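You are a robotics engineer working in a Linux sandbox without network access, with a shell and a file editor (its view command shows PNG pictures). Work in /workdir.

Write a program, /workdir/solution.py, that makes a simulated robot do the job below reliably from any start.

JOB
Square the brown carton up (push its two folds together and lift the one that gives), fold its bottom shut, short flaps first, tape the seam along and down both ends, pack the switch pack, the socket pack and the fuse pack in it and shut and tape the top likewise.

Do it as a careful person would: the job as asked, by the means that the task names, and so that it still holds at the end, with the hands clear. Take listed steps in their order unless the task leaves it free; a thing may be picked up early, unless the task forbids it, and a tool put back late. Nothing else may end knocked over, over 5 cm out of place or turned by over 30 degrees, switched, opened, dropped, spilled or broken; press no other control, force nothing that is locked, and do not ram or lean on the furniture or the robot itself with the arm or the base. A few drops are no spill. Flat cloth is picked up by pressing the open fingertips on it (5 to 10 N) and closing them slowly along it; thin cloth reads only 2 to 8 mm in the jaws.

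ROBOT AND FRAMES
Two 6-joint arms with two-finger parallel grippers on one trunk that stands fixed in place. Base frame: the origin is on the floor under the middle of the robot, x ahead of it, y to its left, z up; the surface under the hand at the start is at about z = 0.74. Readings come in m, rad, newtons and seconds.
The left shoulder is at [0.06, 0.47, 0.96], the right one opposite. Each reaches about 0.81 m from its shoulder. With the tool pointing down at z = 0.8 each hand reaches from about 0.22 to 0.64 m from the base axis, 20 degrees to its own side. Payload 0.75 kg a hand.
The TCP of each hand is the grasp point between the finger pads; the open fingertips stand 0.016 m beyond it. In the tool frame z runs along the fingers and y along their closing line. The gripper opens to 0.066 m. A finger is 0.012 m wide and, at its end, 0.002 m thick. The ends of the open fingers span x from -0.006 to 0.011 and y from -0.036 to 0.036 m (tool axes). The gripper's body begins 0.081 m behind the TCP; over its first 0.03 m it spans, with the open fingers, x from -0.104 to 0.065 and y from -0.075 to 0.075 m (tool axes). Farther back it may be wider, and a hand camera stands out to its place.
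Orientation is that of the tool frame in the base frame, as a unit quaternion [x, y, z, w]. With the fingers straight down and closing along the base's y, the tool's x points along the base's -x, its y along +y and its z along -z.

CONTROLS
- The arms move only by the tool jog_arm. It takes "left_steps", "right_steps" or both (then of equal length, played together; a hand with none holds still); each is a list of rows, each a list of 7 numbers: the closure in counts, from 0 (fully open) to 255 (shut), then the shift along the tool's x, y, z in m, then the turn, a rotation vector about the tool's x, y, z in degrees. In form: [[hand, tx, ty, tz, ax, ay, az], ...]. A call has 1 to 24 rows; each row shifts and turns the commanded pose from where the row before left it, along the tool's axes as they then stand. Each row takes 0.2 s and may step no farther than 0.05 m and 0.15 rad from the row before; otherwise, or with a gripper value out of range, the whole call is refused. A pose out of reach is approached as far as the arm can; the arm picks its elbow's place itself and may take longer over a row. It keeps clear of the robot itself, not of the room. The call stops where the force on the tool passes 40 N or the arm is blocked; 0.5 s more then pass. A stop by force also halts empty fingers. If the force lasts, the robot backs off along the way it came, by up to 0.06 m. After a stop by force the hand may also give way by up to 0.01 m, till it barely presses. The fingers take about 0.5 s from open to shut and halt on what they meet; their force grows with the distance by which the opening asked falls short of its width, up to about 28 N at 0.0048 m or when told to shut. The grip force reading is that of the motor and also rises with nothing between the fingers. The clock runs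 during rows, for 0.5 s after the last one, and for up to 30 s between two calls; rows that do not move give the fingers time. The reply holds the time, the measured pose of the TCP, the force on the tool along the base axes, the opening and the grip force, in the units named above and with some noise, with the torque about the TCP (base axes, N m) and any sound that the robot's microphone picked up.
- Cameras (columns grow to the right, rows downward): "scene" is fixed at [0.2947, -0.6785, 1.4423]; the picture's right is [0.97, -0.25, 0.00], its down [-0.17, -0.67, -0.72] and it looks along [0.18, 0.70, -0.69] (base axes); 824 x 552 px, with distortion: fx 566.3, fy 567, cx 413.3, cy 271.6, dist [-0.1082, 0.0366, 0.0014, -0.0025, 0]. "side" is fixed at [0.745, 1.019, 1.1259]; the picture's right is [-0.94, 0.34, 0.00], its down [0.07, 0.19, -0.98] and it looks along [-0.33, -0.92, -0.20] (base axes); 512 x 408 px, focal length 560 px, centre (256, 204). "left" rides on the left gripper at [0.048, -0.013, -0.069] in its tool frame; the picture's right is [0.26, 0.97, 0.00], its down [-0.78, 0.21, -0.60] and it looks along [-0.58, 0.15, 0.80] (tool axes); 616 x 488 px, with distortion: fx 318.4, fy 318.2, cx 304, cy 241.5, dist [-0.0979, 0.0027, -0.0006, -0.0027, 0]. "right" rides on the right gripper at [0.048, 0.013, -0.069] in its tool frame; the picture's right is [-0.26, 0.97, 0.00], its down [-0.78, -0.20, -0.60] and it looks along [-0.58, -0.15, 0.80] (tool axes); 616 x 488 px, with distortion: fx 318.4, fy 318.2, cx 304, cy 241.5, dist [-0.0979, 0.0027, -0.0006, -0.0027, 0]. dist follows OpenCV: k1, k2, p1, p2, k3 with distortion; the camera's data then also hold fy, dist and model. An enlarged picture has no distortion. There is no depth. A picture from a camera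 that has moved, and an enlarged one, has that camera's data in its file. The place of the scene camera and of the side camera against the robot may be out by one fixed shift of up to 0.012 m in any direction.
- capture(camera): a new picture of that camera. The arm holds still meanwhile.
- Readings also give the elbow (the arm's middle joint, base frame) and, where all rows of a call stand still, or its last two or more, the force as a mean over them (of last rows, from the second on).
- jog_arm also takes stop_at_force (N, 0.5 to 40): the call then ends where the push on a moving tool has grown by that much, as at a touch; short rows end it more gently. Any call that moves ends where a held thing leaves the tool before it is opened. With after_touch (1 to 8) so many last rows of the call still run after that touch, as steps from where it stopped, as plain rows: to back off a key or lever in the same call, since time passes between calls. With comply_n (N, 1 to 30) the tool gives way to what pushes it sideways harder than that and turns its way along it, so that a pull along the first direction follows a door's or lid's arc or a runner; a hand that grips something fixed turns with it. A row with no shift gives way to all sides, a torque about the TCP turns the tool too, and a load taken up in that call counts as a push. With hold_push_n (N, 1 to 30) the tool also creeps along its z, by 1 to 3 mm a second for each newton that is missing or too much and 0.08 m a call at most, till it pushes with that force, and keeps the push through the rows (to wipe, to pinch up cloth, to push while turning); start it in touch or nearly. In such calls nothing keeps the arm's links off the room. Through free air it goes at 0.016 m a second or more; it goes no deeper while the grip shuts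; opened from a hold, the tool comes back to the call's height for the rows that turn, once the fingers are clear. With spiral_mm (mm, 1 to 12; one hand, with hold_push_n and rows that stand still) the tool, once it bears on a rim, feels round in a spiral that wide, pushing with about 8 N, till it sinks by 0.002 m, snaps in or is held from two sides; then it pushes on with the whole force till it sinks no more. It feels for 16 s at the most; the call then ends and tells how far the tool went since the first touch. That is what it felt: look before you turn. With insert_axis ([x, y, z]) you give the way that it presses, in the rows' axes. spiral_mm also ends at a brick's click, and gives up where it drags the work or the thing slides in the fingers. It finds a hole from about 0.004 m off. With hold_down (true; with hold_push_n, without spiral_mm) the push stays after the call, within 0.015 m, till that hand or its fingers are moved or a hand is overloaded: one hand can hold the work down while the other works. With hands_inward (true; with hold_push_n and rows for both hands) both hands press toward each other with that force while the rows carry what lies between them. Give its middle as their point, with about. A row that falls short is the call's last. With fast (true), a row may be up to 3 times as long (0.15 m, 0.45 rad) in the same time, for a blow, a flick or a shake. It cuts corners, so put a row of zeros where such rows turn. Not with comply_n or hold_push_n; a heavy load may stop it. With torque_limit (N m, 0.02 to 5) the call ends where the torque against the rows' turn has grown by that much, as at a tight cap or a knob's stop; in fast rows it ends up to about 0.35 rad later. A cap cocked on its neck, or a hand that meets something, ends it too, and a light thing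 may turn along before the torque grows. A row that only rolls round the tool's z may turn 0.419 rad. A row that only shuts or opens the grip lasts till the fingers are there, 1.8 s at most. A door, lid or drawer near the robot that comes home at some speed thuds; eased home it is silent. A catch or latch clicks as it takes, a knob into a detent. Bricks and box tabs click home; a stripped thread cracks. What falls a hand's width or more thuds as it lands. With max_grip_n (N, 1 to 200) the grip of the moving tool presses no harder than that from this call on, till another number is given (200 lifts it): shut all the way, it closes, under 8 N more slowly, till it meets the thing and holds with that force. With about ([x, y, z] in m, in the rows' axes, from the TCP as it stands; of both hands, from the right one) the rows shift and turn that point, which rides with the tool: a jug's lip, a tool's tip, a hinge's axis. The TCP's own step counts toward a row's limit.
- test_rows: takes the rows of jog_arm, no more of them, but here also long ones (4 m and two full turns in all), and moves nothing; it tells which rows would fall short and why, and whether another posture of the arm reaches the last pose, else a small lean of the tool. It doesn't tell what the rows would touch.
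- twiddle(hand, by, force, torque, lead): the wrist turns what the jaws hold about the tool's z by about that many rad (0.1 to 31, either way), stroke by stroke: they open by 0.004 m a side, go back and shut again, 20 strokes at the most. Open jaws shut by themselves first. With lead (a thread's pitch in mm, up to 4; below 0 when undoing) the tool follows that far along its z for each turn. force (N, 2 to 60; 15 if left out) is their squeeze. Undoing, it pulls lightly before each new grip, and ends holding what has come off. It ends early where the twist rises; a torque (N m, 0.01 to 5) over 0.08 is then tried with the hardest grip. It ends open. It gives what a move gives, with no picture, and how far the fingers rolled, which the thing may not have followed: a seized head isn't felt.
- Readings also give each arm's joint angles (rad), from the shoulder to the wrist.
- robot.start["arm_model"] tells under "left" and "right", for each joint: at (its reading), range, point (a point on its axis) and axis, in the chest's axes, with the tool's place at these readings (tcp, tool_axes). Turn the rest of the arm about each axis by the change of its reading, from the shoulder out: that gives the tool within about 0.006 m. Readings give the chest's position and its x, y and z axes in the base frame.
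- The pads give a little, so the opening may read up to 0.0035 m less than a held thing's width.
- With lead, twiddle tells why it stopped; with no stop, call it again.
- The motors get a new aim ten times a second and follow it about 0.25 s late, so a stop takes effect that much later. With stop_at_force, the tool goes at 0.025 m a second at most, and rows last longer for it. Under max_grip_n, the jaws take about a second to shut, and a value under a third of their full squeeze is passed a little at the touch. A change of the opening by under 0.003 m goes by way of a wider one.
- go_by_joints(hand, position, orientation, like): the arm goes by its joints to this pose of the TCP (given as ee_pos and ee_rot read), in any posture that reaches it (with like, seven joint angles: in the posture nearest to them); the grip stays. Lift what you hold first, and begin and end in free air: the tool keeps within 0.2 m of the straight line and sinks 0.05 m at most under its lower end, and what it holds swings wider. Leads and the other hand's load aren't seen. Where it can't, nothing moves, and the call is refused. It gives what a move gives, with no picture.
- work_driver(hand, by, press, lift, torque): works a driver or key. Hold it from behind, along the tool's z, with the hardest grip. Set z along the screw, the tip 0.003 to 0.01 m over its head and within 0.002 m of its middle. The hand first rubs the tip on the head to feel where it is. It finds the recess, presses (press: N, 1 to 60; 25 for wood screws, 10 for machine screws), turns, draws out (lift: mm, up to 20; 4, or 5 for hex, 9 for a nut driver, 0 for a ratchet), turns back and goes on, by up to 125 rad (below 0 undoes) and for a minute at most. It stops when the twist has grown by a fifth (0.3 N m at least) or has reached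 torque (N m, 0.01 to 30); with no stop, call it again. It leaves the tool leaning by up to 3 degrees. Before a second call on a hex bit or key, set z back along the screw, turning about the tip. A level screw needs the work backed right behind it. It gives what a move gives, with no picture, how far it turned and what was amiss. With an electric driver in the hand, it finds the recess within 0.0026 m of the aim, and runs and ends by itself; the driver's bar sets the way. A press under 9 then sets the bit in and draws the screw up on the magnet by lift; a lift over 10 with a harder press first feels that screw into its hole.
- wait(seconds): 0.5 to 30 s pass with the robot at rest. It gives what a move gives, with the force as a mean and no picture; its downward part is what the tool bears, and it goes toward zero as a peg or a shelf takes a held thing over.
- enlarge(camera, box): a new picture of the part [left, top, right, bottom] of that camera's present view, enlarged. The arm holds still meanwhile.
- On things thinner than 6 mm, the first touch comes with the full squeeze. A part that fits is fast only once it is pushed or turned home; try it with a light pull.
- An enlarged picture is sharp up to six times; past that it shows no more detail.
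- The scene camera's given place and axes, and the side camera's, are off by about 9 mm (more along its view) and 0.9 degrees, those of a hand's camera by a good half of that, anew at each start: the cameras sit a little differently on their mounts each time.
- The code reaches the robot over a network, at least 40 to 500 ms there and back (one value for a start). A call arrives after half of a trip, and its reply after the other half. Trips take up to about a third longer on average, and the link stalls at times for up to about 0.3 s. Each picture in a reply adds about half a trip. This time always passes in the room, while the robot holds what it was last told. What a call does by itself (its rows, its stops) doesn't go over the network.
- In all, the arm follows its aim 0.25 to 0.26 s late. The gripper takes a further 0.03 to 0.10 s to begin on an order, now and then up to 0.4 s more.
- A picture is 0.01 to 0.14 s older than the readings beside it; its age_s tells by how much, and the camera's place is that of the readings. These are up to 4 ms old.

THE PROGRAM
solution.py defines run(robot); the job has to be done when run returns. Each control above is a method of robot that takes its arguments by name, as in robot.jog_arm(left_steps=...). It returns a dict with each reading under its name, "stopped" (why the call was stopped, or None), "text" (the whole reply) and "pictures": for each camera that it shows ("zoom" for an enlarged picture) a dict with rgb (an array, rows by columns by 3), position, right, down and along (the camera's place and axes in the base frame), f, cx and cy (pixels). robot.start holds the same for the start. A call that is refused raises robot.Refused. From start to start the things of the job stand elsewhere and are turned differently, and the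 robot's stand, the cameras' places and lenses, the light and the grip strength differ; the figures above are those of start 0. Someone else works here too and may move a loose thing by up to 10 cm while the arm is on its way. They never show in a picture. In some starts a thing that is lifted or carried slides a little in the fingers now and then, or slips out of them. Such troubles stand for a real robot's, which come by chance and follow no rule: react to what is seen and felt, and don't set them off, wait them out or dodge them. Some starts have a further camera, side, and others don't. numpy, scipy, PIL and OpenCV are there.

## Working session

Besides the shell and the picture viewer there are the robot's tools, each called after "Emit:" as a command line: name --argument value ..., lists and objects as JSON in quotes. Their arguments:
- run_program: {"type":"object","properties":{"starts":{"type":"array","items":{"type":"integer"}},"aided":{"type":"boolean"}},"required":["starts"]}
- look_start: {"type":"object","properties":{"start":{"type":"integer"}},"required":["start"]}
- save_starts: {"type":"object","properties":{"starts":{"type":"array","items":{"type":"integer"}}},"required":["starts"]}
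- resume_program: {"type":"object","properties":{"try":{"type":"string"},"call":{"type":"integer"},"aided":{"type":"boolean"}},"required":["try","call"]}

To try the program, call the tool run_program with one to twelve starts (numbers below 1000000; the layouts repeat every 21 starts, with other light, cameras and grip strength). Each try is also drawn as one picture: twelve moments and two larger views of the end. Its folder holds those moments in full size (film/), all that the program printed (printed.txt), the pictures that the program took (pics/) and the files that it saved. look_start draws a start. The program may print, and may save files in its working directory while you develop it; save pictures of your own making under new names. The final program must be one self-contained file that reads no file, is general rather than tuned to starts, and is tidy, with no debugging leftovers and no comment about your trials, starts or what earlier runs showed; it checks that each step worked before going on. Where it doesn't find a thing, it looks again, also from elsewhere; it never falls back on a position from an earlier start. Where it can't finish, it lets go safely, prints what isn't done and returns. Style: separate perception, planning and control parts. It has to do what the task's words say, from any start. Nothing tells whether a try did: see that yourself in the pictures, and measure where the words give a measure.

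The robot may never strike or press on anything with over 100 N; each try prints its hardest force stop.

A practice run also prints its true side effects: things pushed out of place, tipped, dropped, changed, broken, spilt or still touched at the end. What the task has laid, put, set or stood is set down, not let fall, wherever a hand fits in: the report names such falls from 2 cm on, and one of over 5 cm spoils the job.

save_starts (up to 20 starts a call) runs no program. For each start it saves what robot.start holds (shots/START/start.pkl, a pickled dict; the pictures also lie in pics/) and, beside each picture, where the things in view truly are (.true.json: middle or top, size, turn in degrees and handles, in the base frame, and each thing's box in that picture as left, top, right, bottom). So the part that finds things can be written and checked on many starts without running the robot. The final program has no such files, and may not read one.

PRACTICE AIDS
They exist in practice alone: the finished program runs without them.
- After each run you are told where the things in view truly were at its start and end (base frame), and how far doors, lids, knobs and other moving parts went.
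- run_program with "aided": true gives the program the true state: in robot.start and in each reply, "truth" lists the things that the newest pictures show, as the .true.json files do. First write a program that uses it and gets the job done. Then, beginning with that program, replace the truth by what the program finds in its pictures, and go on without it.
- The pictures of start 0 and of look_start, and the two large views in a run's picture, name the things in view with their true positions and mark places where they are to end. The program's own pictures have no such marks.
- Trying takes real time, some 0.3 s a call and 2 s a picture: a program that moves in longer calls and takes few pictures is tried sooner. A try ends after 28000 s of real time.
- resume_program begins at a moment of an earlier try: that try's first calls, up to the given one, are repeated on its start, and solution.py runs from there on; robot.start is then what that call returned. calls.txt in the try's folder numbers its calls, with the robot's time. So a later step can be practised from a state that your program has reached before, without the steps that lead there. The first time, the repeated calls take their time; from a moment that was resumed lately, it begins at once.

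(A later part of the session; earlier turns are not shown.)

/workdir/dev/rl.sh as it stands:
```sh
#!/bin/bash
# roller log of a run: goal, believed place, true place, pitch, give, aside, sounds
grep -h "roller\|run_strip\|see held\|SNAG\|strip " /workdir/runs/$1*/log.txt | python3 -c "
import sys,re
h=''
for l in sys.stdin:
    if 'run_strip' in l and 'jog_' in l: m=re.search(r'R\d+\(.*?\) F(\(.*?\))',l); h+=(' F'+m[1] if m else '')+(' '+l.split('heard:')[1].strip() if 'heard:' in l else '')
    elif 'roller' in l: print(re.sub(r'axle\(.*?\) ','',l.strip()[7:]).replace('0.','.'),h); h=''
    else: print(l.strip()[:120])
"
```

```bash
cd /workdir && grep -h "strip " runs/079*/log.txt runs/078*/log.txt | cut -c1-110; dev/rl.sh 079_start23 | tail -38 | cut -c1-130; tail -8 runs/080_start23/log.txt | cut -c1-150
```

```text
184 t470 jog_ let_go_of_carton:2555<run_strip L14(337 0 1023) F(3 -7 -2) w66 | (433 -81 866) y-38 h-90 u0 c89 
185 t476 jog_ let_go_of_carton:2556<run_strip L22(438 459 1468) F(6 -2 4) w66 | (433 -81 866) y-38 h-90 u0 c89
191 t498 jog_ hold_carton:2548<run_strip L24(503 -39 1021) F(-12 11 -4) w0 | (418 -74 876) y-38 h-83 u7 c89 (9
192 t499 jog_ hold_carton:2548<run_strip L1(486 -49 995) F(-7 6 -1) w0 | (418 -74 876) y-38 h-83 u7 c89 (90 91
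193 t502 jog_ hold_carton:2549<run_strip L7(490 -51 930) F(3 -3 7) w0 | (424 -77 873) y-38 h-86 u4 c89 (90 91 
194 t503 jog_ hold_carton:2550<run_strip L4(495 -45 920) F(-1 4 18) w0 | (430 -75 866) y-34 h-90 u0 c89 (90 91
  strip |rr|||r||rrrr|rrrrrr||||r|||||r||||s (-11 0 -7) lateral -9 4
180 t392 jog_ let_go_of_carton:2555<run_strip L14(279 -13 1024) F(1 0 -6) w66 | (383 -87 866) y-36 h-90 u0 c89
181 t396 jog_ let_go_of_carton:2556<run_strip L17(488 453 1210) F(6 -2 4) w66 | (383 -87 866) y-36 h-90 u0 c89
187 t415 jog_ hold_carton:2548<run_strip L17(444 -66 993) F(-9 11 -3) w0 | (383 -87 867) y-36 h-90 u0 c89 (90 
188 t417 jog_ hold_carton:2549<run_strip L7(444 -68 918) F(2 -1 5) w0 | (383 -87 866) y-36 h-90 u0 c89 (90 90 
189 t419 jog_ hold_carton:2550<run_strip L4(445 -68 918) F(-4 8 18) w0 | (383 -87 866) y-36 h-90 u0 c89 (90 90
  strip |rrr|r|rrrr|rrrrrr|r|||r|r|||||r|s (-10 0 -4) lateral -7 2
476 t1050 jog_ let_go_of_carton:2555<run_strip L14(289 23 951) F(4 -8 -2) w66 | (383 -68 792) y-43 h90 u-0 c91
477 t1055 jog_ let_go_of_carton:2556<run_strip L17(486 455 1210) F(0 1 -4) w66 | (383 -68 792) y-43 h90 u-0 c9
483 t1074 jog_ hold_carton:2548<run_strip L16(432 -39 922) F(-8 9 -0) w0 | (382 -68 792) y-43 h90 u-0 c91 (90 
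484 t1076 jog_ hold_carton:2549<run_strip L7(432 -40 846) F(2 -1 7) w0 | (382 -68 792) y-43 h90 u-0 c91 (90 90
485 t1078 jog_ hold_carton:2550<run_strip L4(432 -40 845) F(-3 6 19) w0 | (383 -68 792) y-43 h90 u-0 c91 (90 9
  strip |rrr|r|rrrr|rrrrrr|r|||r||r|||||r|s (-8 0 -4) lateral -4 7
192 t474 jog_ let_go_of_carton:2555<run_strip L14(277 -12 1024) F(0 -0 -6) w66 | (387 -89 866) y-36 h-90 u0 c8
193 t480 jog_ let_go_of_carton:2556<run_strip L23(448 453 1460) F(6 -1 5) w66 | (387 -89 866) y-36 h-90 u0 c88
199 t502 jog_ hold_carton:2548<run_strip L24(426 -58 993) F(-9 10 -4) w0 | (371 -81 877) y-36 h-83 u7 c88 (90 
200 t504 jog_ hold_carton:2549<run_strip L7(431 -60 926) F(4 -2 7) w0 | (380 -86 871) y-36 h-87 u3 c88 (90 90 
201 t506 jog_ hold_carton:2550<run_strip L4(432 -58 919) F(1 1 19) w0 | (386 -87 866) y-35 h-90 u0 c88 (90 90 
  strip |rr||r|r|rrrr|rrrrrr||||r||r||||r|s (-12 0 -10) lateral -10 -1
487 t1220 jog_ let_go_of_carton:2555<run_strip L14(291 18 952) F(4 -8 -3) w66 | (388 -73 792) y-45 h90 u-0 c92
488 t1225 jog_ let_go_of_carton:2556<run_strip L21(449 453 1464) F(-0 0 -4) w66 | (388 -73 792) y-45 h90 u-0 c
494 t1248 jog_ hold_carton:2548<run_strip L24(453 -36 947) F(-10 9 -1) w0 | (388 -73 792) y-45 h90 u-0 c92 (90
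495 t1249 jog_ hold_carton:2548<run_strip L1(432 -48 921) F(-9 10 -1) w0 | (388 -73 792) y-45 h90 u-0 c92 (90 
496 t1252 jog_ hold_carton:2549<run_strip L7(431 -49 847) F(-0 -1 5) w0 | (388 -73 792) y-45 h90 u-0 c92 (90 9
497 t1253 jog_ hold_carton:2550<run_strip L4(432 -49 846) F(-6 7 19) w0 | (388 -73 792) y-45 h90 u-0 c92 (90 9
  strip |rrr|r|rrrr|rrrrrr|r|||r||||||r||sr|s (-15 0 -7) lateral -11 0
159 t363 jog_ let_go_of_carton:2555<run_strip L14(274 -17 1026) F(0 1 -6) w66 | (383 -93 866) y-36 h-90 u0 c89
160 t367 jog_ let_go_of_carton:2556<run_strip L17(482 454 1217) F(7 -2 6) w66 | (383 -93 866) y-36 h-90 u0 c89
166 t386 jog_ hold_carton:2548<run_strip L17(421 -59 994) F(-13 13 -4) w0 | (382 -93 867) y-36 h-90 u0 c89 (90
167 t387 go_b hold_carton:2548<run_strip L0(424 -59 995) F(-13 12 -4) w0 | (382 -93 867) y-36 h-90 u0 c89 (90 
168 t389 jog_ hold_carton:2549<run_strip L7(425 -58 920) F(6 -5 8) w0 | (382 -94 866) y-36 h-90 u0 c89 (90 91 
169 t390 jog_ hold_carton:2550<run_strip L4(426 -58 919) F(-9 8 17) w0 | (382 -94 866) y-36 h-90 u0 c89 (90 91
  strip |rrr||rrrrr|rrrrrr|r||||r||||r||||s (-16 0 -9) lateral -7 10
452 t998 jog_ let_go_of_carton:2555<run_strip L14(290 20 951) F(4 -9 -2) w66 | (389 -70 792) y-42 h90 u-0 c91 
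453 t1002 jog_ let_go_of_carton:2556<run_strip L17(483 452 1216) F(-0 -0 -5) w66 | (389 -70 792) y-42 h90 u-0 
459 t1022 jog_ hold_carton:2548<run_strip L16(433 -39 922) F(-8 9 -1) w0 | (389 -70 792) y-42 h90 u-0 c91 (90 
460 t1024 jog_ hold_carton:2549<run_strip L7(434 -41 846) F(-2 3 6) w0 | (389 -70 792) y-42 h90 u-0 c91 (90 90
461 t1025 jog_ hold_carton:2550<run_strip L4(434 -42 845) F(-3 4 20) w0 | (389 -70 792) y-42 h90 u-0 c91 (90 9
  strip |rsrrr||rrrrr|rrrrrr|r|||r|r|||||r|s (-13 0 -9) lateral -4 14
198 t436 jog_ let_go_of_carton:2555<run_strip L14(275 -14 1026) F(-0 0 -5) w66 | (381 -95 866) y-38 h-90 u0 c8
199 t440 jog_ let_go_of_carton:2556<run_strip L17(483 458 1213) F(6 -2 4) w66 | (381 -95 866) y-38 h-90 u0 c89
205 t460 jog_ hold_carton:2548<run_strip L17(424 -61 996) F(-12 13 -4) w0 | (381 -95 867) y-38 h-90 u0 c89 (90
206 t462 jog_ hold_carton:2549<run_strip L7(423 -62 921) F(3 -2 7) w0 | (381 -95 866) y-38 h-90 u0 c89 (90 90 
207 t463 jog_ hold_carton:2550<run_strip L4(424 -63 920) F(7 -5 20) w0 | (381 -95 866) y-38 h-90 u0 c89 (90 90
  strip |rrr||rrrr|rrrrrr|r|||r|||||r||||s (-12 0 -7) lateral -8 6
505 t1091 jog_ let_go_of_carton:2555<run_strip L14(293 18 951) F(3 -8 -3) w66 | (390 -71 792) y-43 h90 u-0 c90
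506 t1096 jog_ let_go_of_carton:2556<run_strip L21(447 441 1465) F(-1 -0 -3) w66 | (390 -71 792) y-43 h90 u-0 
512 t1117 jog_ hold_carton:2548<run_strip L24(455 -30 945) F(-9 8 -1) w0 | (390 -71 792) y-43 h90 u-0 c90 (90 
513 t1118 jog_ hold_carton:2548<run_strip L1(438 -40 919) F(-10 8 -1) w0 | (390 -71 792) y-43 h90 u-0 c90 (90 
514 t1120 jog_ hold_carton:2549<run_strip L7(438 -41 847) F(-1 2 6) w0 | (390 -71 792) y-43 h90 u-0 c90 (90 90
515 t1121 jog_ hold_carton:2550<run_strip L4(438 -42 845) F(-4 5 20) w0 | (390 -71 792) y-43 h90 u-0 c90 (90 9
  strip |rsrrr|r|rrrr|rrrrrr|r|||r||r|||r|s (-8 0 -9) lateral -3 12
186 t416 jog_ let_go_of_carton:2555<run_strip L14(282 -10 1026) F(0 -1 -5) w66 | (389 -82 866) y-35 h-90 u0 c8
187 t421 jog_ let_go_of_carton:2556<run_strip L23(453 480 1458) F(5 -3 4) w66 | (389 -82 866) y-35 h-90 u0 c88
193 t442 jog_ hold_carton:2548<run_strip L24(465 -49 1021) F(-9 10 -3) w0 | (389 -82 867) y-35 h-90 u0 c88 (90
194 t443 jog_ hold_carton:2548<run_strip L1(449 -61 996) F(-9 11 -4) w0 | (389 -82 867) y-35 h-90 u0 c88 (90 9
195 t445 jog_ hold_carton:2549<run_strip L7(450 -60 920) F(0 -0 4) w0 | (389 -82 866) y-35 h-90 u0 c88 (90 91 
196 t446 jog_ hold_carton:2550<run_strip L4(450 -61 919) F(-3 5 19) w0 | (389 -82 866) y-35 h-90 u0 c88 (90 91
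  strip |rrr||rrrr|rrrrrrr|r|||r|||||r||||s (-9 0 -3) lateral -8 2
487 t1088 jog_ let_go_of_carton:2555<run_strip L14(292 23 951) F(3 -7 -4) w66 | (389 -67 792) y-43 h90 u-0 c92
488 t1092 jog_ let_go_of_carton:2556<run_strip L17(484 458 1207) F(2 -2 -3) w66 | (389 -67 792) y-43 h90 u-0 c
494 t1112 jog_ hold_carton:2548<run_strip L16(434 -37 923) F(-8 9 0) w0 | (389 -67 792) y-43 h90 u-0 c92 (90 9
495 t1113 go_b hold_carton:2548<run_strip L0(436 -40 922) F(-7 9 -2) w0 | (389 -67 792) y-43 h90 u-0 c92 (90 9
496 t1115 jog_ hold_carton:2549<run_strip L7(437 -39 847) F(-3 2 6) w0 | (389 -67 792) y-43 h90 u-0 c92 (90 90
497 t1116 jog_ hold_carton:2550<run_strip L4(438 -40 846) F(-2 4 22) w0 | (389 -67 792) y-43 h90 u-0 c92 (90 9
  strip |rrr|r|rrrr|rrrrrr|r|||r|r||||||r|srs (-10 0 -6) lateral -3 9
198 t471 jog_ let_go_of_carton:2555<run_strip L14(284 -2 1025) F(1 -1 -4) w66 | (380 -78 866) y-36 h-90 u0 c88
199 t476 jog_ let_go_of_carton:2556<run_strip L23(427 435 1478) F(6 -2 4) w66 | (380 -78 866) y-36 h-90 u0 c88
205 t498 jog_ hold_carton:2548<run_strip L24(447 -62 996) F(-10 11 -4) w0 | (380 -78 867) y-36 h-90 u0 c88 (91
206 t499 go_b hold_carton:2548<run_strip L0(451 -58 993) F(6 -7 4) w0 | (380 -78 867) y-36 h-90 u0 c88 (91 91 
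207 t501 jog_ hold_carton:2549<run_strip L7(451 -58 919) F(3 -2 5) w0 | (380 -78 866) y-36 h-90 u0 c88 (91 91 
208 t503 jog_ hold_carton:2550<run_strip L4(452 -59 918) F(-2 3 18) w0 | (379 -78 866) y-36 h-90 u0 c88 (91 91
  strip |rrr|r|rrr|rrrrrr|r|||r|r|||||r|s (-10 0 -2) lateral -5 1
505 t1199 jog_ let_go_of_carton:2555<run_strip L14(296 22 953) F(4 -7 -3) w66 | (378 -66 792) y-42 h90 u-0 c92
506 t1203 jog_ let_go_of_carton:2556<run_strip L16(495 434 1232) F(0 -0 -5) w66 | (378 -66 792) y-42 h90 u-0 c
512 t1223 jog_ hold_carton:2548<run_strip L16(443 -38 921) F(-9 9 -1) w0 | (378 -66 792) y-42 h90 u-0 c92 (90 
513 t1225 jog_ hold_carton:2549<run_strip L7(440 -38 846) F(-1 -0 5) w0 | (378 -66 792) y-42 h90 u-0 c92 (90 9
514 t1227 jog_ hold_carton:2550<run_strip L4(441 -38 846) F(-2 1 21) w0 | (378 -66 792) y-42 h90 u-0 c92 (90 9
  strip |rrr|r|rrr|rrrrrr|r|||r|r|||||r|s (-6 0 -2) lateral -5 5
178 t407 jog_ let_go_of_carton:2555<run_strip L14(277 6 1025) F(0 -1 -6) w66 | (383 -64 866) y-36 h-90 u0 c89 
179 t411 jog_ let_go_of_carton:2556<run_strip L16(483 450 1203) F(4 -2 1) w66 | (383 -64 866) y-36 h-90 u0 c89
185 t431 jog_ hold_carton:2548<run_strip L16(441 -50 994) F(-8 10 -2) w0 | (383 -64 866) y-36 h-90 u0 c89 (90 
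186 t433 jog_ hold_carton:2549<run_strip L7(441 -50 919) F(-1 0 6) w0 | (383 -64 866) y-36 h-90 u0 c89 (90 90 
187 t435 jog_ hold_carton:2550<run_strip L4(442 -51 918) F(-2 2 20) w0 | (383 -65 866) y-36 h-90 u0 c89 (90 90
  strip |rrr|r|rrr|rrrrrr|r||||r|||||r|||s (-8 0 -3) lateral -5 1
461 t1034 jog_ let_go_of_carton:2555<run_strip L14(290 22 950) F(4 -7 -1) w66 | (387 -66 792) y-43 h90 u-0 c91
462 t1038 jog_ let_go_of_carton:2556<run_strip L17(483 451 1205) F(1 -1 -4) w66 | (387 -66 792) y-43 h90 u-0 c
468 t1058 jog_ hold_carton:2548<run_strip L16(433 -44 921) F(-8 9 0) w0 | (387 -66 792) y-43 h90 u-0 c91 (90 9
469 t1060 jog_ hold_carton:2549<run_strip L7(434 -44 847) F(-1 2 7) w0 | (387 -66 792) y-43 h90 u-0 c91 (90 90
470 t1061 jog_ hold_carton:2550<run_strip L4(434 -45 846) F(-8 9 20) w0 | (387 -66 792) y-43 h90 u-0 c91 (90 9
  strip |rrr|r|rrrr|rrrrrr|r|||r||||||r||sr|s (-10 0 -3) lateral -4 8
191 t414 jog_ let_go_of_carton:2555<run_strip L14(289 -5 1025) F(0 -0 -6) w66 | (391 -80 866) y-35 h-90 u0 c88
192 t418 jog_ let_go_of_carton:2556<run_strip L16(491 444 1220) F(6 -2 5) w66 | (391 -80 866) y-35 h-90 u0 c88
198 t437 jog_ hold_carton:2548<run_strip L17(452 -59 996) F(-11 11 -4) w0 | (391 -80 866) y-35 h-90 u0 c88 (90
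199 t439 jog_ hold_carton:2549<run_strip L7(453 -62 922) F(2 -2 7) w0 | (391 -80 866) y-35 h-90 u0 c88 (90 91 
200 t440 jog_ hold_carton:2550<run_strip L4(454 -62 921) F(-2 2 22) w0 | (390 -80 866) y-35 h-90 u0 c88 (90 91
  strip |rrr||rrrr|rrrrrrr|r|||r|||||r||||s (-8 0 -5) lateral -6 3
484 t1038 jog_ let_go_of_carton:2555<run_strip L14(294 21 952) F(3 -8 -3) w66 | (387 -65 792) y-43 h90 u-0 c92
485 t1042 jog_ let_go_of_carton:2556<run_strip L16(492 445 1221) F(-0 -0 -5) w66 | (387 -65 792) y-43 h90 u-0 
491 t1062 jog_ hold_carton:2548<run_strip L17(435 -40 920) F(-12 11 -2) w0 | (387 -65 792) y-43 h90 u-0 c92 (9
492 t1064 jog_ hold_carton:2549<run_strip L7(435 -41 849) F(2 -1 5) w0 | (387 -65 792) y-43 h90 u-0 c92 (90 90
493 t1065 jog_ hold_carton:2550<run_strip L4(435 -41 848) F(-7 8 22) w0 | (387 -65 792) y-43 h90 u-0 c92 (90 9
  strip |rrr||rrrrr|rrrrrr|r|||r|||||r|||sr|s (-8 0 -5) lateral -6 6
202 t455 jog_ let_go_of_carton:2555<run_strip L14(287 -5 1024) F(1 0 -5) w66 | (392 -82 866) y-38 h-90 u0 c88 
203 t461 jog_ let_go_of_carton:2556<run_strip L23(447 466 1464) F(6 -2 3) w66 | (392 -82 866) y-38 h-90 u0 c88
209 t482 jog_ hold_carton:2548<run_strip L24(471 -52 1020) F(-11 12 -3) w0 | (392 -82 867) y-38 h-90 u0 c88 (9
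210 t483 jog_ hold_carton:2548<run_strip L1(452 -64 995) F(-11 12 -3) w0 | (392 -82 867) y-38 h-90 u0 c88 (90 
211 t485 jog_ hold_carton:2549<run_strip L7(452 -65 920) F(1 -3 5) w0 | (392 -82 866) y-38 h-90 u0 c88 (90 90 
212 t486 jog_ hold_carton:2550<run_strip L4(452 -65 919) F(-2 2 20) w0 | (392 -82 866) y-38 h-90 u0 c88 (90 90
  strip |rrr||rrrrr|rrrrrr|r|||r|||||r||||s (-18 0 -12) lateral -12 -1
502 t1123 jog_ let_go_of_carton:2555<run_strip L14(296 20 951) F(4 -8 -3) w66 | (389 -68 792) y-43 h90 u-0 c92
503 t1128 jog_ let_go_of_carton:2556<run_strip L22(444 466 1464) F(-0 0 -4) w66 | (389 -68 792) y-43 h90 u-0 c
509 t1149 jog_ hold_carton:2548<run_strip L24(461 -28 947) F(-8 10 -1) w0 | (389 -68 792) y-43 h90 u-0 c92 (90
510 t1150 jog_ hold_carton:2548<run_strip L1(441 -40 920) F(-9 9 -1) w0 | (389 -68 792) y-43 h90 u-0 c92 (90 9
511 t1152 jog_ hold_carton:2549<run_strip L7(440 -42 848) F(0 -2 6) w0 | (389 -68 792) y-43 h90 u-0 c92 (90 90
512 t1154 jog_ hold_carton:2550<run_strip L4(441 -42 846) F(-4 4 20) w0 | (389 -68 792) y-43 h90 u-0 c92 (90 9
  strip |rsrsrrr||rrrr|rrrrrr|r|||r||||||r||sr|s (-15 0 -11) lateral -9 3
215 t542 jog_ let_go_of_carton:2528<run_strip L14(286 -14 1023) F(1 -1 -5) w66 | (385 -81 866) y-34 h-90 u0 c8
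216 t547 jog_ let_go_of_carton:2529<run_strip L17(484 458 1200) F(6 -2 5) w66 | (385 -81 866) y-34 h-90 u0 c88
222 t569 jog_ hold_carton:2521<run_strip L17(453 -60 993) F(-8 11 -3) w0 | (385 -81 867) y-34 h-90 u0 c88 (91 
223 t571 jog_ hold_carton:2522<run_strip L7(453 -61 919) F(1 -1 6) w0 | (385 -81 866) y-34 h-90 u0 c88 (91 91 
224 t573 jog_ hold_carton:2523<run_strip L4(453 -61 918) F(-6 8 18) w0 | (385 -81 866) y-34 h-90 u0 c88 (91 91
  strip |rrr|r|rrr|rrrrrr|r|||r|r|||||r|s (-13 0 -3) lateral -9 0
174 t437 jog_ let_go_of_carton:2528<run_strip L14(288 -4 1024) F(0 1 -6) w66 | (391 -78 866) y-36 h-90 u0 c88 
175 t443 jog_ let_go_of_carton:2529<run_strip L23(447 464 1465) F(3 -1 -0) w66 | (391 -78 866) y-36 h-90 u0 c8
181 t466 jog_ hold_carton:2521<run_strip L24(469 -49 1022) F(-11 12 -4) w0 | (391 -78 866) y-36 h-90 u0 c88 (9
182 t467 jog_ hold_carton:2521<run_strip L1(453 -62 998) F(-11 12 -3) w0 | (391 -78 866) y-36 h-90 u0 c88 (90 
183 t468 go_b hold_carton:2521<run_strip L0(453 -60 990) F(12 -15 2) w0 | (391 -78 866) y-36 h-90 u0 c88 (90 9
184 t470 jog_ hold_carton:2522<run_strip L7(454 -61 920) F(-0 -1 6) w0 | (391 -78 866) y-36 h-90 u0 c88 (90 90
185 t472 jog_ hold_carton:2523<run_strip L4(455 -60 920) F(-3 2 18) w0 | (391 -78 866) y-36 h-90 u0 c88 (90 90
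  strip |rrr||rrrrr|rrrrrr|r||||r||||r||||s (-10 0 -6) lateral -7 6
506 t1276 jog_ let_go_of_carton:2528<run_strip L14(295 23 952) F(4 -8 -3) w66 | (387 -64 792) y-44 h90 u-0 c92
507 t1281 jog_ let_go_of_carton:2529<run_strip L22(446 463 1465) F(0 -1 -5) w66 | (387 -64 792) y-44 h90 u-0 c
513 t1304 jog_ hold_carton:2521<run_strip L24(453 -28 946) F(-9 10 -2) w0 | (387 -64 792) y-44 h90 u-0 c92 (90
514 t1305 jog_ hold_carton:2521<run_strip L1(435 -41 919) F(-8 9 0) w0 | (387 -64 792) y-44 h90 u-0 c92 (90 90
515 t1307 jog_ hold_carton:2522<run_strip L7(436 -45 848) F(-2 1 6) w0 | (387 -64 792) y-44 h90 u-0 c92 (90 90
516 t1309 jog_ hold_carton:2523<run_strip L4(436 -45 847) F(-0 1 20) w0 | (387 -64 792) y-44 h90 u-0 c92 (90 9
  strip |rrr|r|rrrr|rrrrrr|r|||r|r|||r|s (-17 0 -8) lateral -9 2
195 t472 jog_ let_go_of_carton:2528<run_strip L14(284 -6 1023) F(-0 -1 -5) w66 | (378 -79 866) y-35 h-90 u0 c8
196 t477 jog_ let_go_of_carton:2529<run_strip L23(425 432 1479) F(6 -2 4) w66 | (378 -79 866) y-35 h-90 u0 c88
202 t499 jog_ hold_carton:2521<run_strip L24(450 -60 995) F(-10 11 -4) w0 | (378 -79 867) y-35 h-90 u0 c88 (90
203 t502 jog_ hold_carton:2522<run_strip L7(449 -60 919) F(2 -1 5) w0 | (378 -79 866) y-35 h-90 u0 c88 (90 90 
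204 t503 jog_ hold_carton:2523<run_strip L4(450 -61 918) F(-5 6 20) w0 | (378 -80 866) y-35 h-90 u0 c88 (90 90
  strip |rrr|r|rrrr|rrrrrr|r|||r||r||||r|s (-18 0 -9) lateral -6 -1
180 t441 jog_ let_go_of_carton:2528<run_strip L14(283 -15 1024) F(2 -1 -4) w66 | (384 -86 866) y-35 h-90 u0 c9
181 t446 jog_ let_go_of_carton:2529<run_strip L23(440 464 1463) F(6 -3 4) w66 | (384 -86 866) y-35 h-90 u0 c90
187 t469 jog_ hold_carton:2521<run_strip L24(468 -54 1019) F(-9 11 -4) w0 | (374 -82 874) y-35 h-85 u5 c90 (90
188 t470 jog_ hold_carton:2521<run_strip L1(450 -66 993) F(-10 11 -4) w0 | (374 -82 874) y-35 h-85 u5 c90 (90 
189 t472 jog_ hold_carton:2522<run_strip L7(453 -67 923) F(3 -2 6) w0 | (380 -85 870) y-35 h-88 u2 c90 (90 90 
190 t474 jog_ hold_carton:2523<run_strip L4(453 -67 918) F(-3 3 18) w0 | (384 -86 866) y-35 h-90 u0 c90 (90 90
  strip |rr||r|r|rrrr|rrrrrr|r|||r|r|||||r|s (-0 0 0) lateral -5 2
460 t1140 jog_ let_go_of_carton:2528<run_strip L14(293 18 951) F(3 -8 -3) w66 | (381 -72 792) y-45 h90 u-0 c89
461 t1145 jog_ let_go_of_carton:2529<run_strip L17(488 451 1213) F(-0 -1 -4) w66 | (381 -72 792) y-45 h90 u-0 
467 t1166 jog_ hold_carton:2521<run_strip L17(434 -48 922) F(-13 12 -2) w0 | (381 -72 792) y-45 h90 u-0 c89 (9
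468 t1168 jog_ hold_carton:2522<run_strip L7(435 -51 849) F(1 -0 5) w0 | (381 -72 792) y-45 h90 u-0 c89 (90 90
469 t1170 jog_ hold_carton:2523<run_strip L4(436 -52 848) F(-3 5 23) w0 | (381 -72 792) y-45 h90 u-0 c89 (90 9
  strip |rrr|r|rrrr|rrrrrr|r|||r|r|||||r|s (-10 0 -6) lateral -5 6
201 t474 jog_ let_go_of_carton:2528<run_strip L14(285 -2 1025) F(1 -0 -5) w66 | (388 -76 866) y-37 h-90 u0 c88
202 t479 jog_ let_go_of_carton:2529<run_strip L22(436 441 1474) F(6 -2 3) w66 | (388 -76 866) y-37 h-90 u0 c88
208 t501 jog_ hold_carton:2521<run_strip L24(450 -61 995) F(-11 11 -3) w0 | (388 -76 867) y-37 h-90 u0 c88 (90
209 t504 jog_ hold_carton:2522<run_strip L7(449 -63 920) F(-4 5 5) w0 | (388 -76 866) y-37 h-90 u0 c88 (90 91 
210 t505 jog_ hold_carton:2523<run_strip L4(449 -63 920) F(-0 2 22) w0 | (388 -76 866) y-37 h-90 u0 c88 (90 91
  strip |rrr|r|rrr|rrrrrr|r|||r|r|||||r|s (-15 0 0) lateral -9 0
476 t1118 jog_ let_go_of_carton:2528<run_strip L14(291 26 953) F(4 -8 -2) w66 | (384 -62 792) y-44 h90 u-0 c92
477 t1122 jog_ let_go_of_carton:2529<run_strip L16(492 440 1229) F(0 0 -4) w66 | (384 -62 792) y-44 h90 u-0 c9
483 t1142 jog_ hold_carton:2521<run_strip L17(431 -42 926) F(-10 8 -0) w0 | (384 -62 792) y-44 h90 u-0 c92 (90
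484 t1143 go_b hold_carton:2521<run_strip L0(432 -41 922) F(3 -3 3) w0 | (384 -62 792) y-44 h90 u-0 c92 (90 90
485 t1146 jog_ hold_carton:2522<run_strip L7(432 -39 850) F(-8 9 8) w0 | (384 -62 792) y-44 h90 u-0 c92 (90 90
486 t1147 jog_ hold_carton:2523<run_strip L4(433 -39 849) F(-3 6 24) w0 | (384 -62 792) y-44 h90 u-0 c92 (90 9
  strip |rrr|r|rrrr|rrrrrr|r|||r||r||||r|s (-9 0 1) lateral -4 7
183 t393 jog_ let_go_of_carton:2528<run_strip L14(285 10 1026) F(1 -1 -4) w66 | (393 -59 866) y-35 h-90 u0 c87
184 t397 jog_ let_go_of_carton:2529<run_strip L16(484 452 1210) F(4 -1 0) w66 | (393 -59 866) y-35 h-90 u0 c87
190 t416 jog_ hold_carton:2521<run_strip L16(451 -41 996) F(-9 10 -2) w0 | (392 -58 867) y-35 h-89 u1 c87 (90 
191 t418 jog_ hold_carton:2522<run_strip L7(452 -42 922) F(4 -4 6) w0 | (393 -59 866) y-35 h-90 u0 c87 (90 90 
192 t420 jog_ hold_carton:2523<run_strip L4(452 -43 922) F(-4 6 20) w0 | (393 -59 866) y-35 h-90 u0 c87 (90 90
  strip |rrr||rrrr|rrrrrr|r||||r|||||r|||s (-10 0 -2) lateral -6 4
192 t476 jog_ let_go_of_carton:2528<run_strip L14(277 -11 1025) F(2 -3 -3) w66 | (379 -92 866) y-38 h-90 u0 c8
193 t480 jog_ let_go_of_carton:2529<run_strip L16(486 449 1220) F(6 -2 4) w66 | (379 -92 866) y-38 h-90 u0 c88
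199 t501 jog_ hold_carton:2521<run_strip L17(439 -74 995) F(-9 10 -3) w0 | (379 -92 867) y-38 h-90 u0 c88 (90 
200 t502 go_b hold_carton:2521<run_strip L0(441 -73 995) F(-9 9 -2) w0 | (379 -92 866) y-38 h-90 u0 c88 (90 91
201 t504 jog_ hold_carton:2522<run_strip L7(443 -74 922) F(2 -3 7) w0 | (379 -92 866) y-38 h-90 u0 c88 (90 91 
202 t506 jog_ hold_carton:2523<run_strip L4(443 -74 922) F(-8 9 19) w0 | (379 -92 866) y-38 h-90 u0 c88 (90 91
  strip |rrr|r|rrrr|rrrrrr|r|||r|r|||||r|s (-14 0 -9) lateral -7 -1
482 t1170 jog_ let_go_of_carton:2528<run_strip L14(289 16 952) F(3 -7 -3) w66 | (386 -70 792) y-42 h90 u-0 c91
483 t1174 jog_ let_go_of_carton:2529<run_strip L16(486 446 1221) F(1 -1 -3) w66 | (386 -70 792) y-42 h90 u-0 c
489 t1195 jog_ hold_carton:2521<run_strip L16(434 -43 922) F(-8 7 -0) w0 | (386 -70 792) y-42 h90 u-0 c91 (90 
490 t1197 jog_ hold_carton:2522<run_strip L7(433 -43 847) F(0 1 7) w0 | (386 -70 792) y-42 h90 u-0 c91 (90 90 
491 t1199 jog_ hold_carton:2523<run_strip L4(434 -43 846) F(-5 7 20) w0 | (386 -70 792) y-42 h90 u-0 c91 (90 9
  strip |rrr|r|rrrr|rrrrrr|r|||r|r|||||r|s (-16 0 -9) lateral -8 0
192 t430 jog_ let_go_of_carton:2528<run_strip L14(284 -10 1022) F(0 -0 -6) w66 | (387 -80 866) y-36 h-90 u0 c8
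193 t436 jog_ let_go_of_carton:2529<run_strip L23(433 445 1471) F(7 -2 4) w66 | (387 -80 866) y-36 h-90 u0 c88
199 t458 jog_ hold_carton:2521<run_strip L24(449 -67 996) F(-11 12 -3) w0 | (387 -80 867) y-36 h-90 u0 c88 (90
200 t460 jog_ hold_carton:2522<run_strip L7(449 -69 920) F(1 -1 5) w0 | (387 -80 866) y-36 h-90 u0 c88 (90 90 
201 t461 jog_ hold_carton:2523<run_strip L4(449 -70 919) F(-8 10 20) w0 | (387 -81 866) y-36 h-90 u0 c88 (90 9
  strip |rrr|r|rrrr|rrrrrr|r|||r|r|||||r|s (-13 0 -3) lateral -7 8
469 t1059 jog_ let_go_of_carton:2528<run_strip L14(291 23 952) F(3 -9 -3) w66 | (383 -64 792) y-45 h90 u-0 c92
470 t1063 jog_ let_go_of_carton:2529<run_strip L16(492 438 1223) F(0 -0 -5) w66 | (383 -64 792) y-45 h90 u-0 c
476 t1083 jog_ hold_carton:2521<run_strip L17(432 -43 922) F(-12 12 -2) w0 | (383 -64 792) y-45 h90 u-0 c92 (9
477 t1086 jog_ hold_carton:2522<run_strip L7(433 -45 849) F(3 -1 8) w0 | (383 -64 792) y-45 h90 u-0 c92 (90 90
478 t1087 jog_ hold_carton:2523<run_strip L4(433 -45 849) F(-2 4 22) w0 | (383 -64 792) y-45 h90 u-0 c92 (90 9
  strip |rsrsrrr||rrrr|rrrrrr|r|||r|||r|||sr|s (-3 0 -3) lateral -2 16
194 t482 jog_ let_go_of_carton:2528<run_strip L14(278 -10 1026) F(2 -1 -3) w66 | (384 -89 866) y-37 h-90 u0 c8
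195 t487 jog_ let_go_of_carton:2529<run_strip L17(484 457 1216) F(6 -1 4) w66 | (384 -89 866) y-37 h-90 u0 c89
201 t508 jog_ hold_carton:2521<run_strip L17(427 -53 996) F(-12 12 -5) w0 | (384 -89 867) y-37 h-90 u0 c89 (90
202 t510 jog_ hold_carton:2522<run_strip L7(428 -54 921) F(2 -2 6) w0 | (384 -89 866) y-37 h-90 u0 c89 (90 90 
203 t512 jog_ hold_carton:2523<run_strip L4(428 -55 920) F(-4 2 19) w0 | (384 -89 866) y-37 h-90 u0 c89 (90 90
  strip |rrr|r|rrr|rrrrrrr|r|||r|r|||||r|s (-4 0 1) lateral -5 0
(.106, -.049, 88) (126 -9 -54) true(125 -9 -50) p86 give (1 0 0) aside -3  F(16 5 -1)
(.097, -.049, 90) (126 -3 -53) true(124 -3 -50) p85 give (12 0 0) aside -1  F(-10 -9 -9) F(14 2 -2)
(.098, -.043, 89) (126 -7 -49) true(125 -7 -48) p83 give (15 0 0) aside 1  F(4 -3 -10)
(.098, -.035, 88) (126 -2 -37) true(124 -3 -35) p82 give (17 0 0) aside -0  F(1 -4 -9) rip
(.098, -.022, 87) (126 -5 -28) true(124 -6 -26) p80 give (19 0 0) aside 0  F(4 -3 -11) rip
(.098, -.011, 86) (126 -5 -16) true(124 -6 -13) p79 give (20 0 0) aside 1  F(4 -4 -10)
(.098, -.011, 86) (126 -4 -15) true(123 -4 -8) p79 give (21 0 -4) aside 1  F(-7 -9 -11)
(.098, -.011, 86) (126 -4 -14) true(122 -4 -3) p79 give (22 0 -8) aside 1  F(-7 -10 -11)
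(.098, -.011, 86) (126 -3 -13) true(122 -4 2) p79 give (23 0 -12) aside 1  F(-8 -11 -12) rip
(.094, .002, 85) (92 2 2) true(75 0 16) p85 give (13 0 -12) aside -4  F(-12 -8 -11)
(.096, .011, 85) (96 -1 5) true(77 -3 20) p86 give (13 0 -12) aside -6  F(1 2 -10)
(.098, .018, 85) (96 -4 15) true(80 -5 29) p85 give (13 0 -12) aside -6  F(-11 -7 -12)
(.097, .005, 83) (97 -2 12) true(80 -4 13) p84 give (13 0 2) aside -8  F(14 9 3) F(12 8 6) rip
(.082, .003, 77) (88 -0 12) true(70 -1 13) p76 give (13 0 1) aside -10  F(11 7 7) rip
(.068, .003, 72) (74 -3 12) true(56 -3 13) p72 give (13 0 1) aside -11  F(10 7 6)
(.05, .002, 70) (57 -5 12) true(40 -5 13) p69 give (13 0 1) aside -10  F(9 10 5) rip
(.028, .002, 70) (36 -3 12) true(19 -4 13) p69 give (13 0 1) aside -11  F(-5 -9 -4) rip
(0, .001, 65) (8 -5 12) true(-7 -7 13) p64 give (13 0 2) aside -10  F(-3 -10 -2) rip, rip
(-.03, 0, 60) (-20 -4 12) true(-37 -6 12) p59 give (13 0 2) aside -10  F(-2 -10 -2) rip
(-.06, -.001, 52) (-50 -5 12) true(-63 -7 13) p50 give (13 0 3) aside -10  F(-1 -12 -2) rip, rip
(-.09, -.002, 45) (-83 -6 12) true(-91 -7 13) p42 give (13 0 5) aside -9  F(-0 -14 -2) rip
(-.107, -.002, 42) (-103 -5 11) true(-100 -5 10) p39 give (13 0 5) aside -8  F(-0 -15 -1)
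(-.121, 0, 40) (-123 -8 -0) true(-137 -5 -5) p41 give (13 0 5) aside -5  rip F(1 -18 -8)
(-.14, -.007, 37) (-141 -5 -7) true(-155 -1 -12) p38 give (13 0 5) aside -4  F(2 -21 -9)
(-.112, -.007, 36) (-126 -4 -15) true(-128 -1 -16) p38 give (-1 0 -2) aside -4  F(-1 21 -2) F(-2 20 -2)
(-.105, -.007, 35) (-126 -4 -16) true(-127 2 -20) p41 give (-10 0 -7) aside -3  F(-2 16 -4) F(-4 22 -2) rip
(-.105, -.012, 35) (-126 -4 -19) true(-129 3 -24) p42 give (-11 0 -7) aside -3  F(-4 21 -2)
(-.105, -.017, 35) (-126 -4 -25) true(-127 3 -28) p41 give (-11 0 -7) aside -4  F(-5 7 -4)
(-.105, -.022, 35) (-126 -4 -26) true(-128 2 -31) p42 give (-11 0 -7) aside -4  F(-3 6 -1)
(-.105, -.027, 35) (-126 -4 -30) true(-128 2 -34) p42 give (-11 0 -7) aside -4  F(-4 4 -0)
(-.105, -.032, 35) (-126 -4 -36) true(-127 4 -40) p42 give (-11 0 -7) aside -4  F(-3 5 -1) rip
(-.105, -.037, 35) (-126 -4 -41) true(-127 3 -45) p42 give (-11 0 -7) aside -4  F(-3 5 -1)
(-.105, -.042, 35) (-126 -4 -47) true(-127 3 -51) p42 give (-11 0 -7) aside -4  F(-4 8 -1)
(-.105, -.047, 35) (-126 -4 -50) true(-129 3 -55) p43 give (-11 0 -7) aside -4  F(-4 5 1)
(-.126, -.046, 60) (-131 -3 -50) true(-134 6 -47) p65 give (-11 0 -7) aside -4  F(2 15 -2) snap
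(-.16, -.04, 62) (-161 -6 -41) true(-166 4 -37) p68 give (-11 0 -7) aside -3  F(-2 -15 -9)
(-.165, .07, 66) (-167 -3 64) true(-171 8 69) p72 give (-11 0 -7) aside -4  F(-3 -15 -14)
strip |rr|||r||rrrr|rrrrrr||||r|||||r||||s (-11 0 -7) lateral -9 4
599 t1525 jog_ look:1948<find_carton R11(471 -242 1048) F(-1 -1 -5) w66 | (440 -84 792) y-38 h90 u-0 c91 (90 90 90 90)
600 t1529 jog_ look:1948<find_carton L12(336 31 1040) F(1 0 4) w66 | (440 -84 792) y-38 h90 u-0 c91 (90 90 90 90)
601 t0 capt take:1849<take
602 t0 capt take:1849<take
602 see carton n2 q[0.72] 1s err (-1 -1) 0.1 c0 (-3 -3 -1 -1) 
end @602 (440 -84 792) y-38 h90 u-0 c91 (90 90 90 90)
603 t1533 jog_ withdraw:2622 L10(451 292 1211) F(0 -1 -5) w66 | (440 -84 792) y-38 h90 u-0 c91 (90 90 90 90)
604 t1536 jog_ withdraw:2622 R7(451 -282 1222) F(8 -1 4) w66 | (440 -84 792) y-38 h90 u-0 c91 (90 90 90 90)
```

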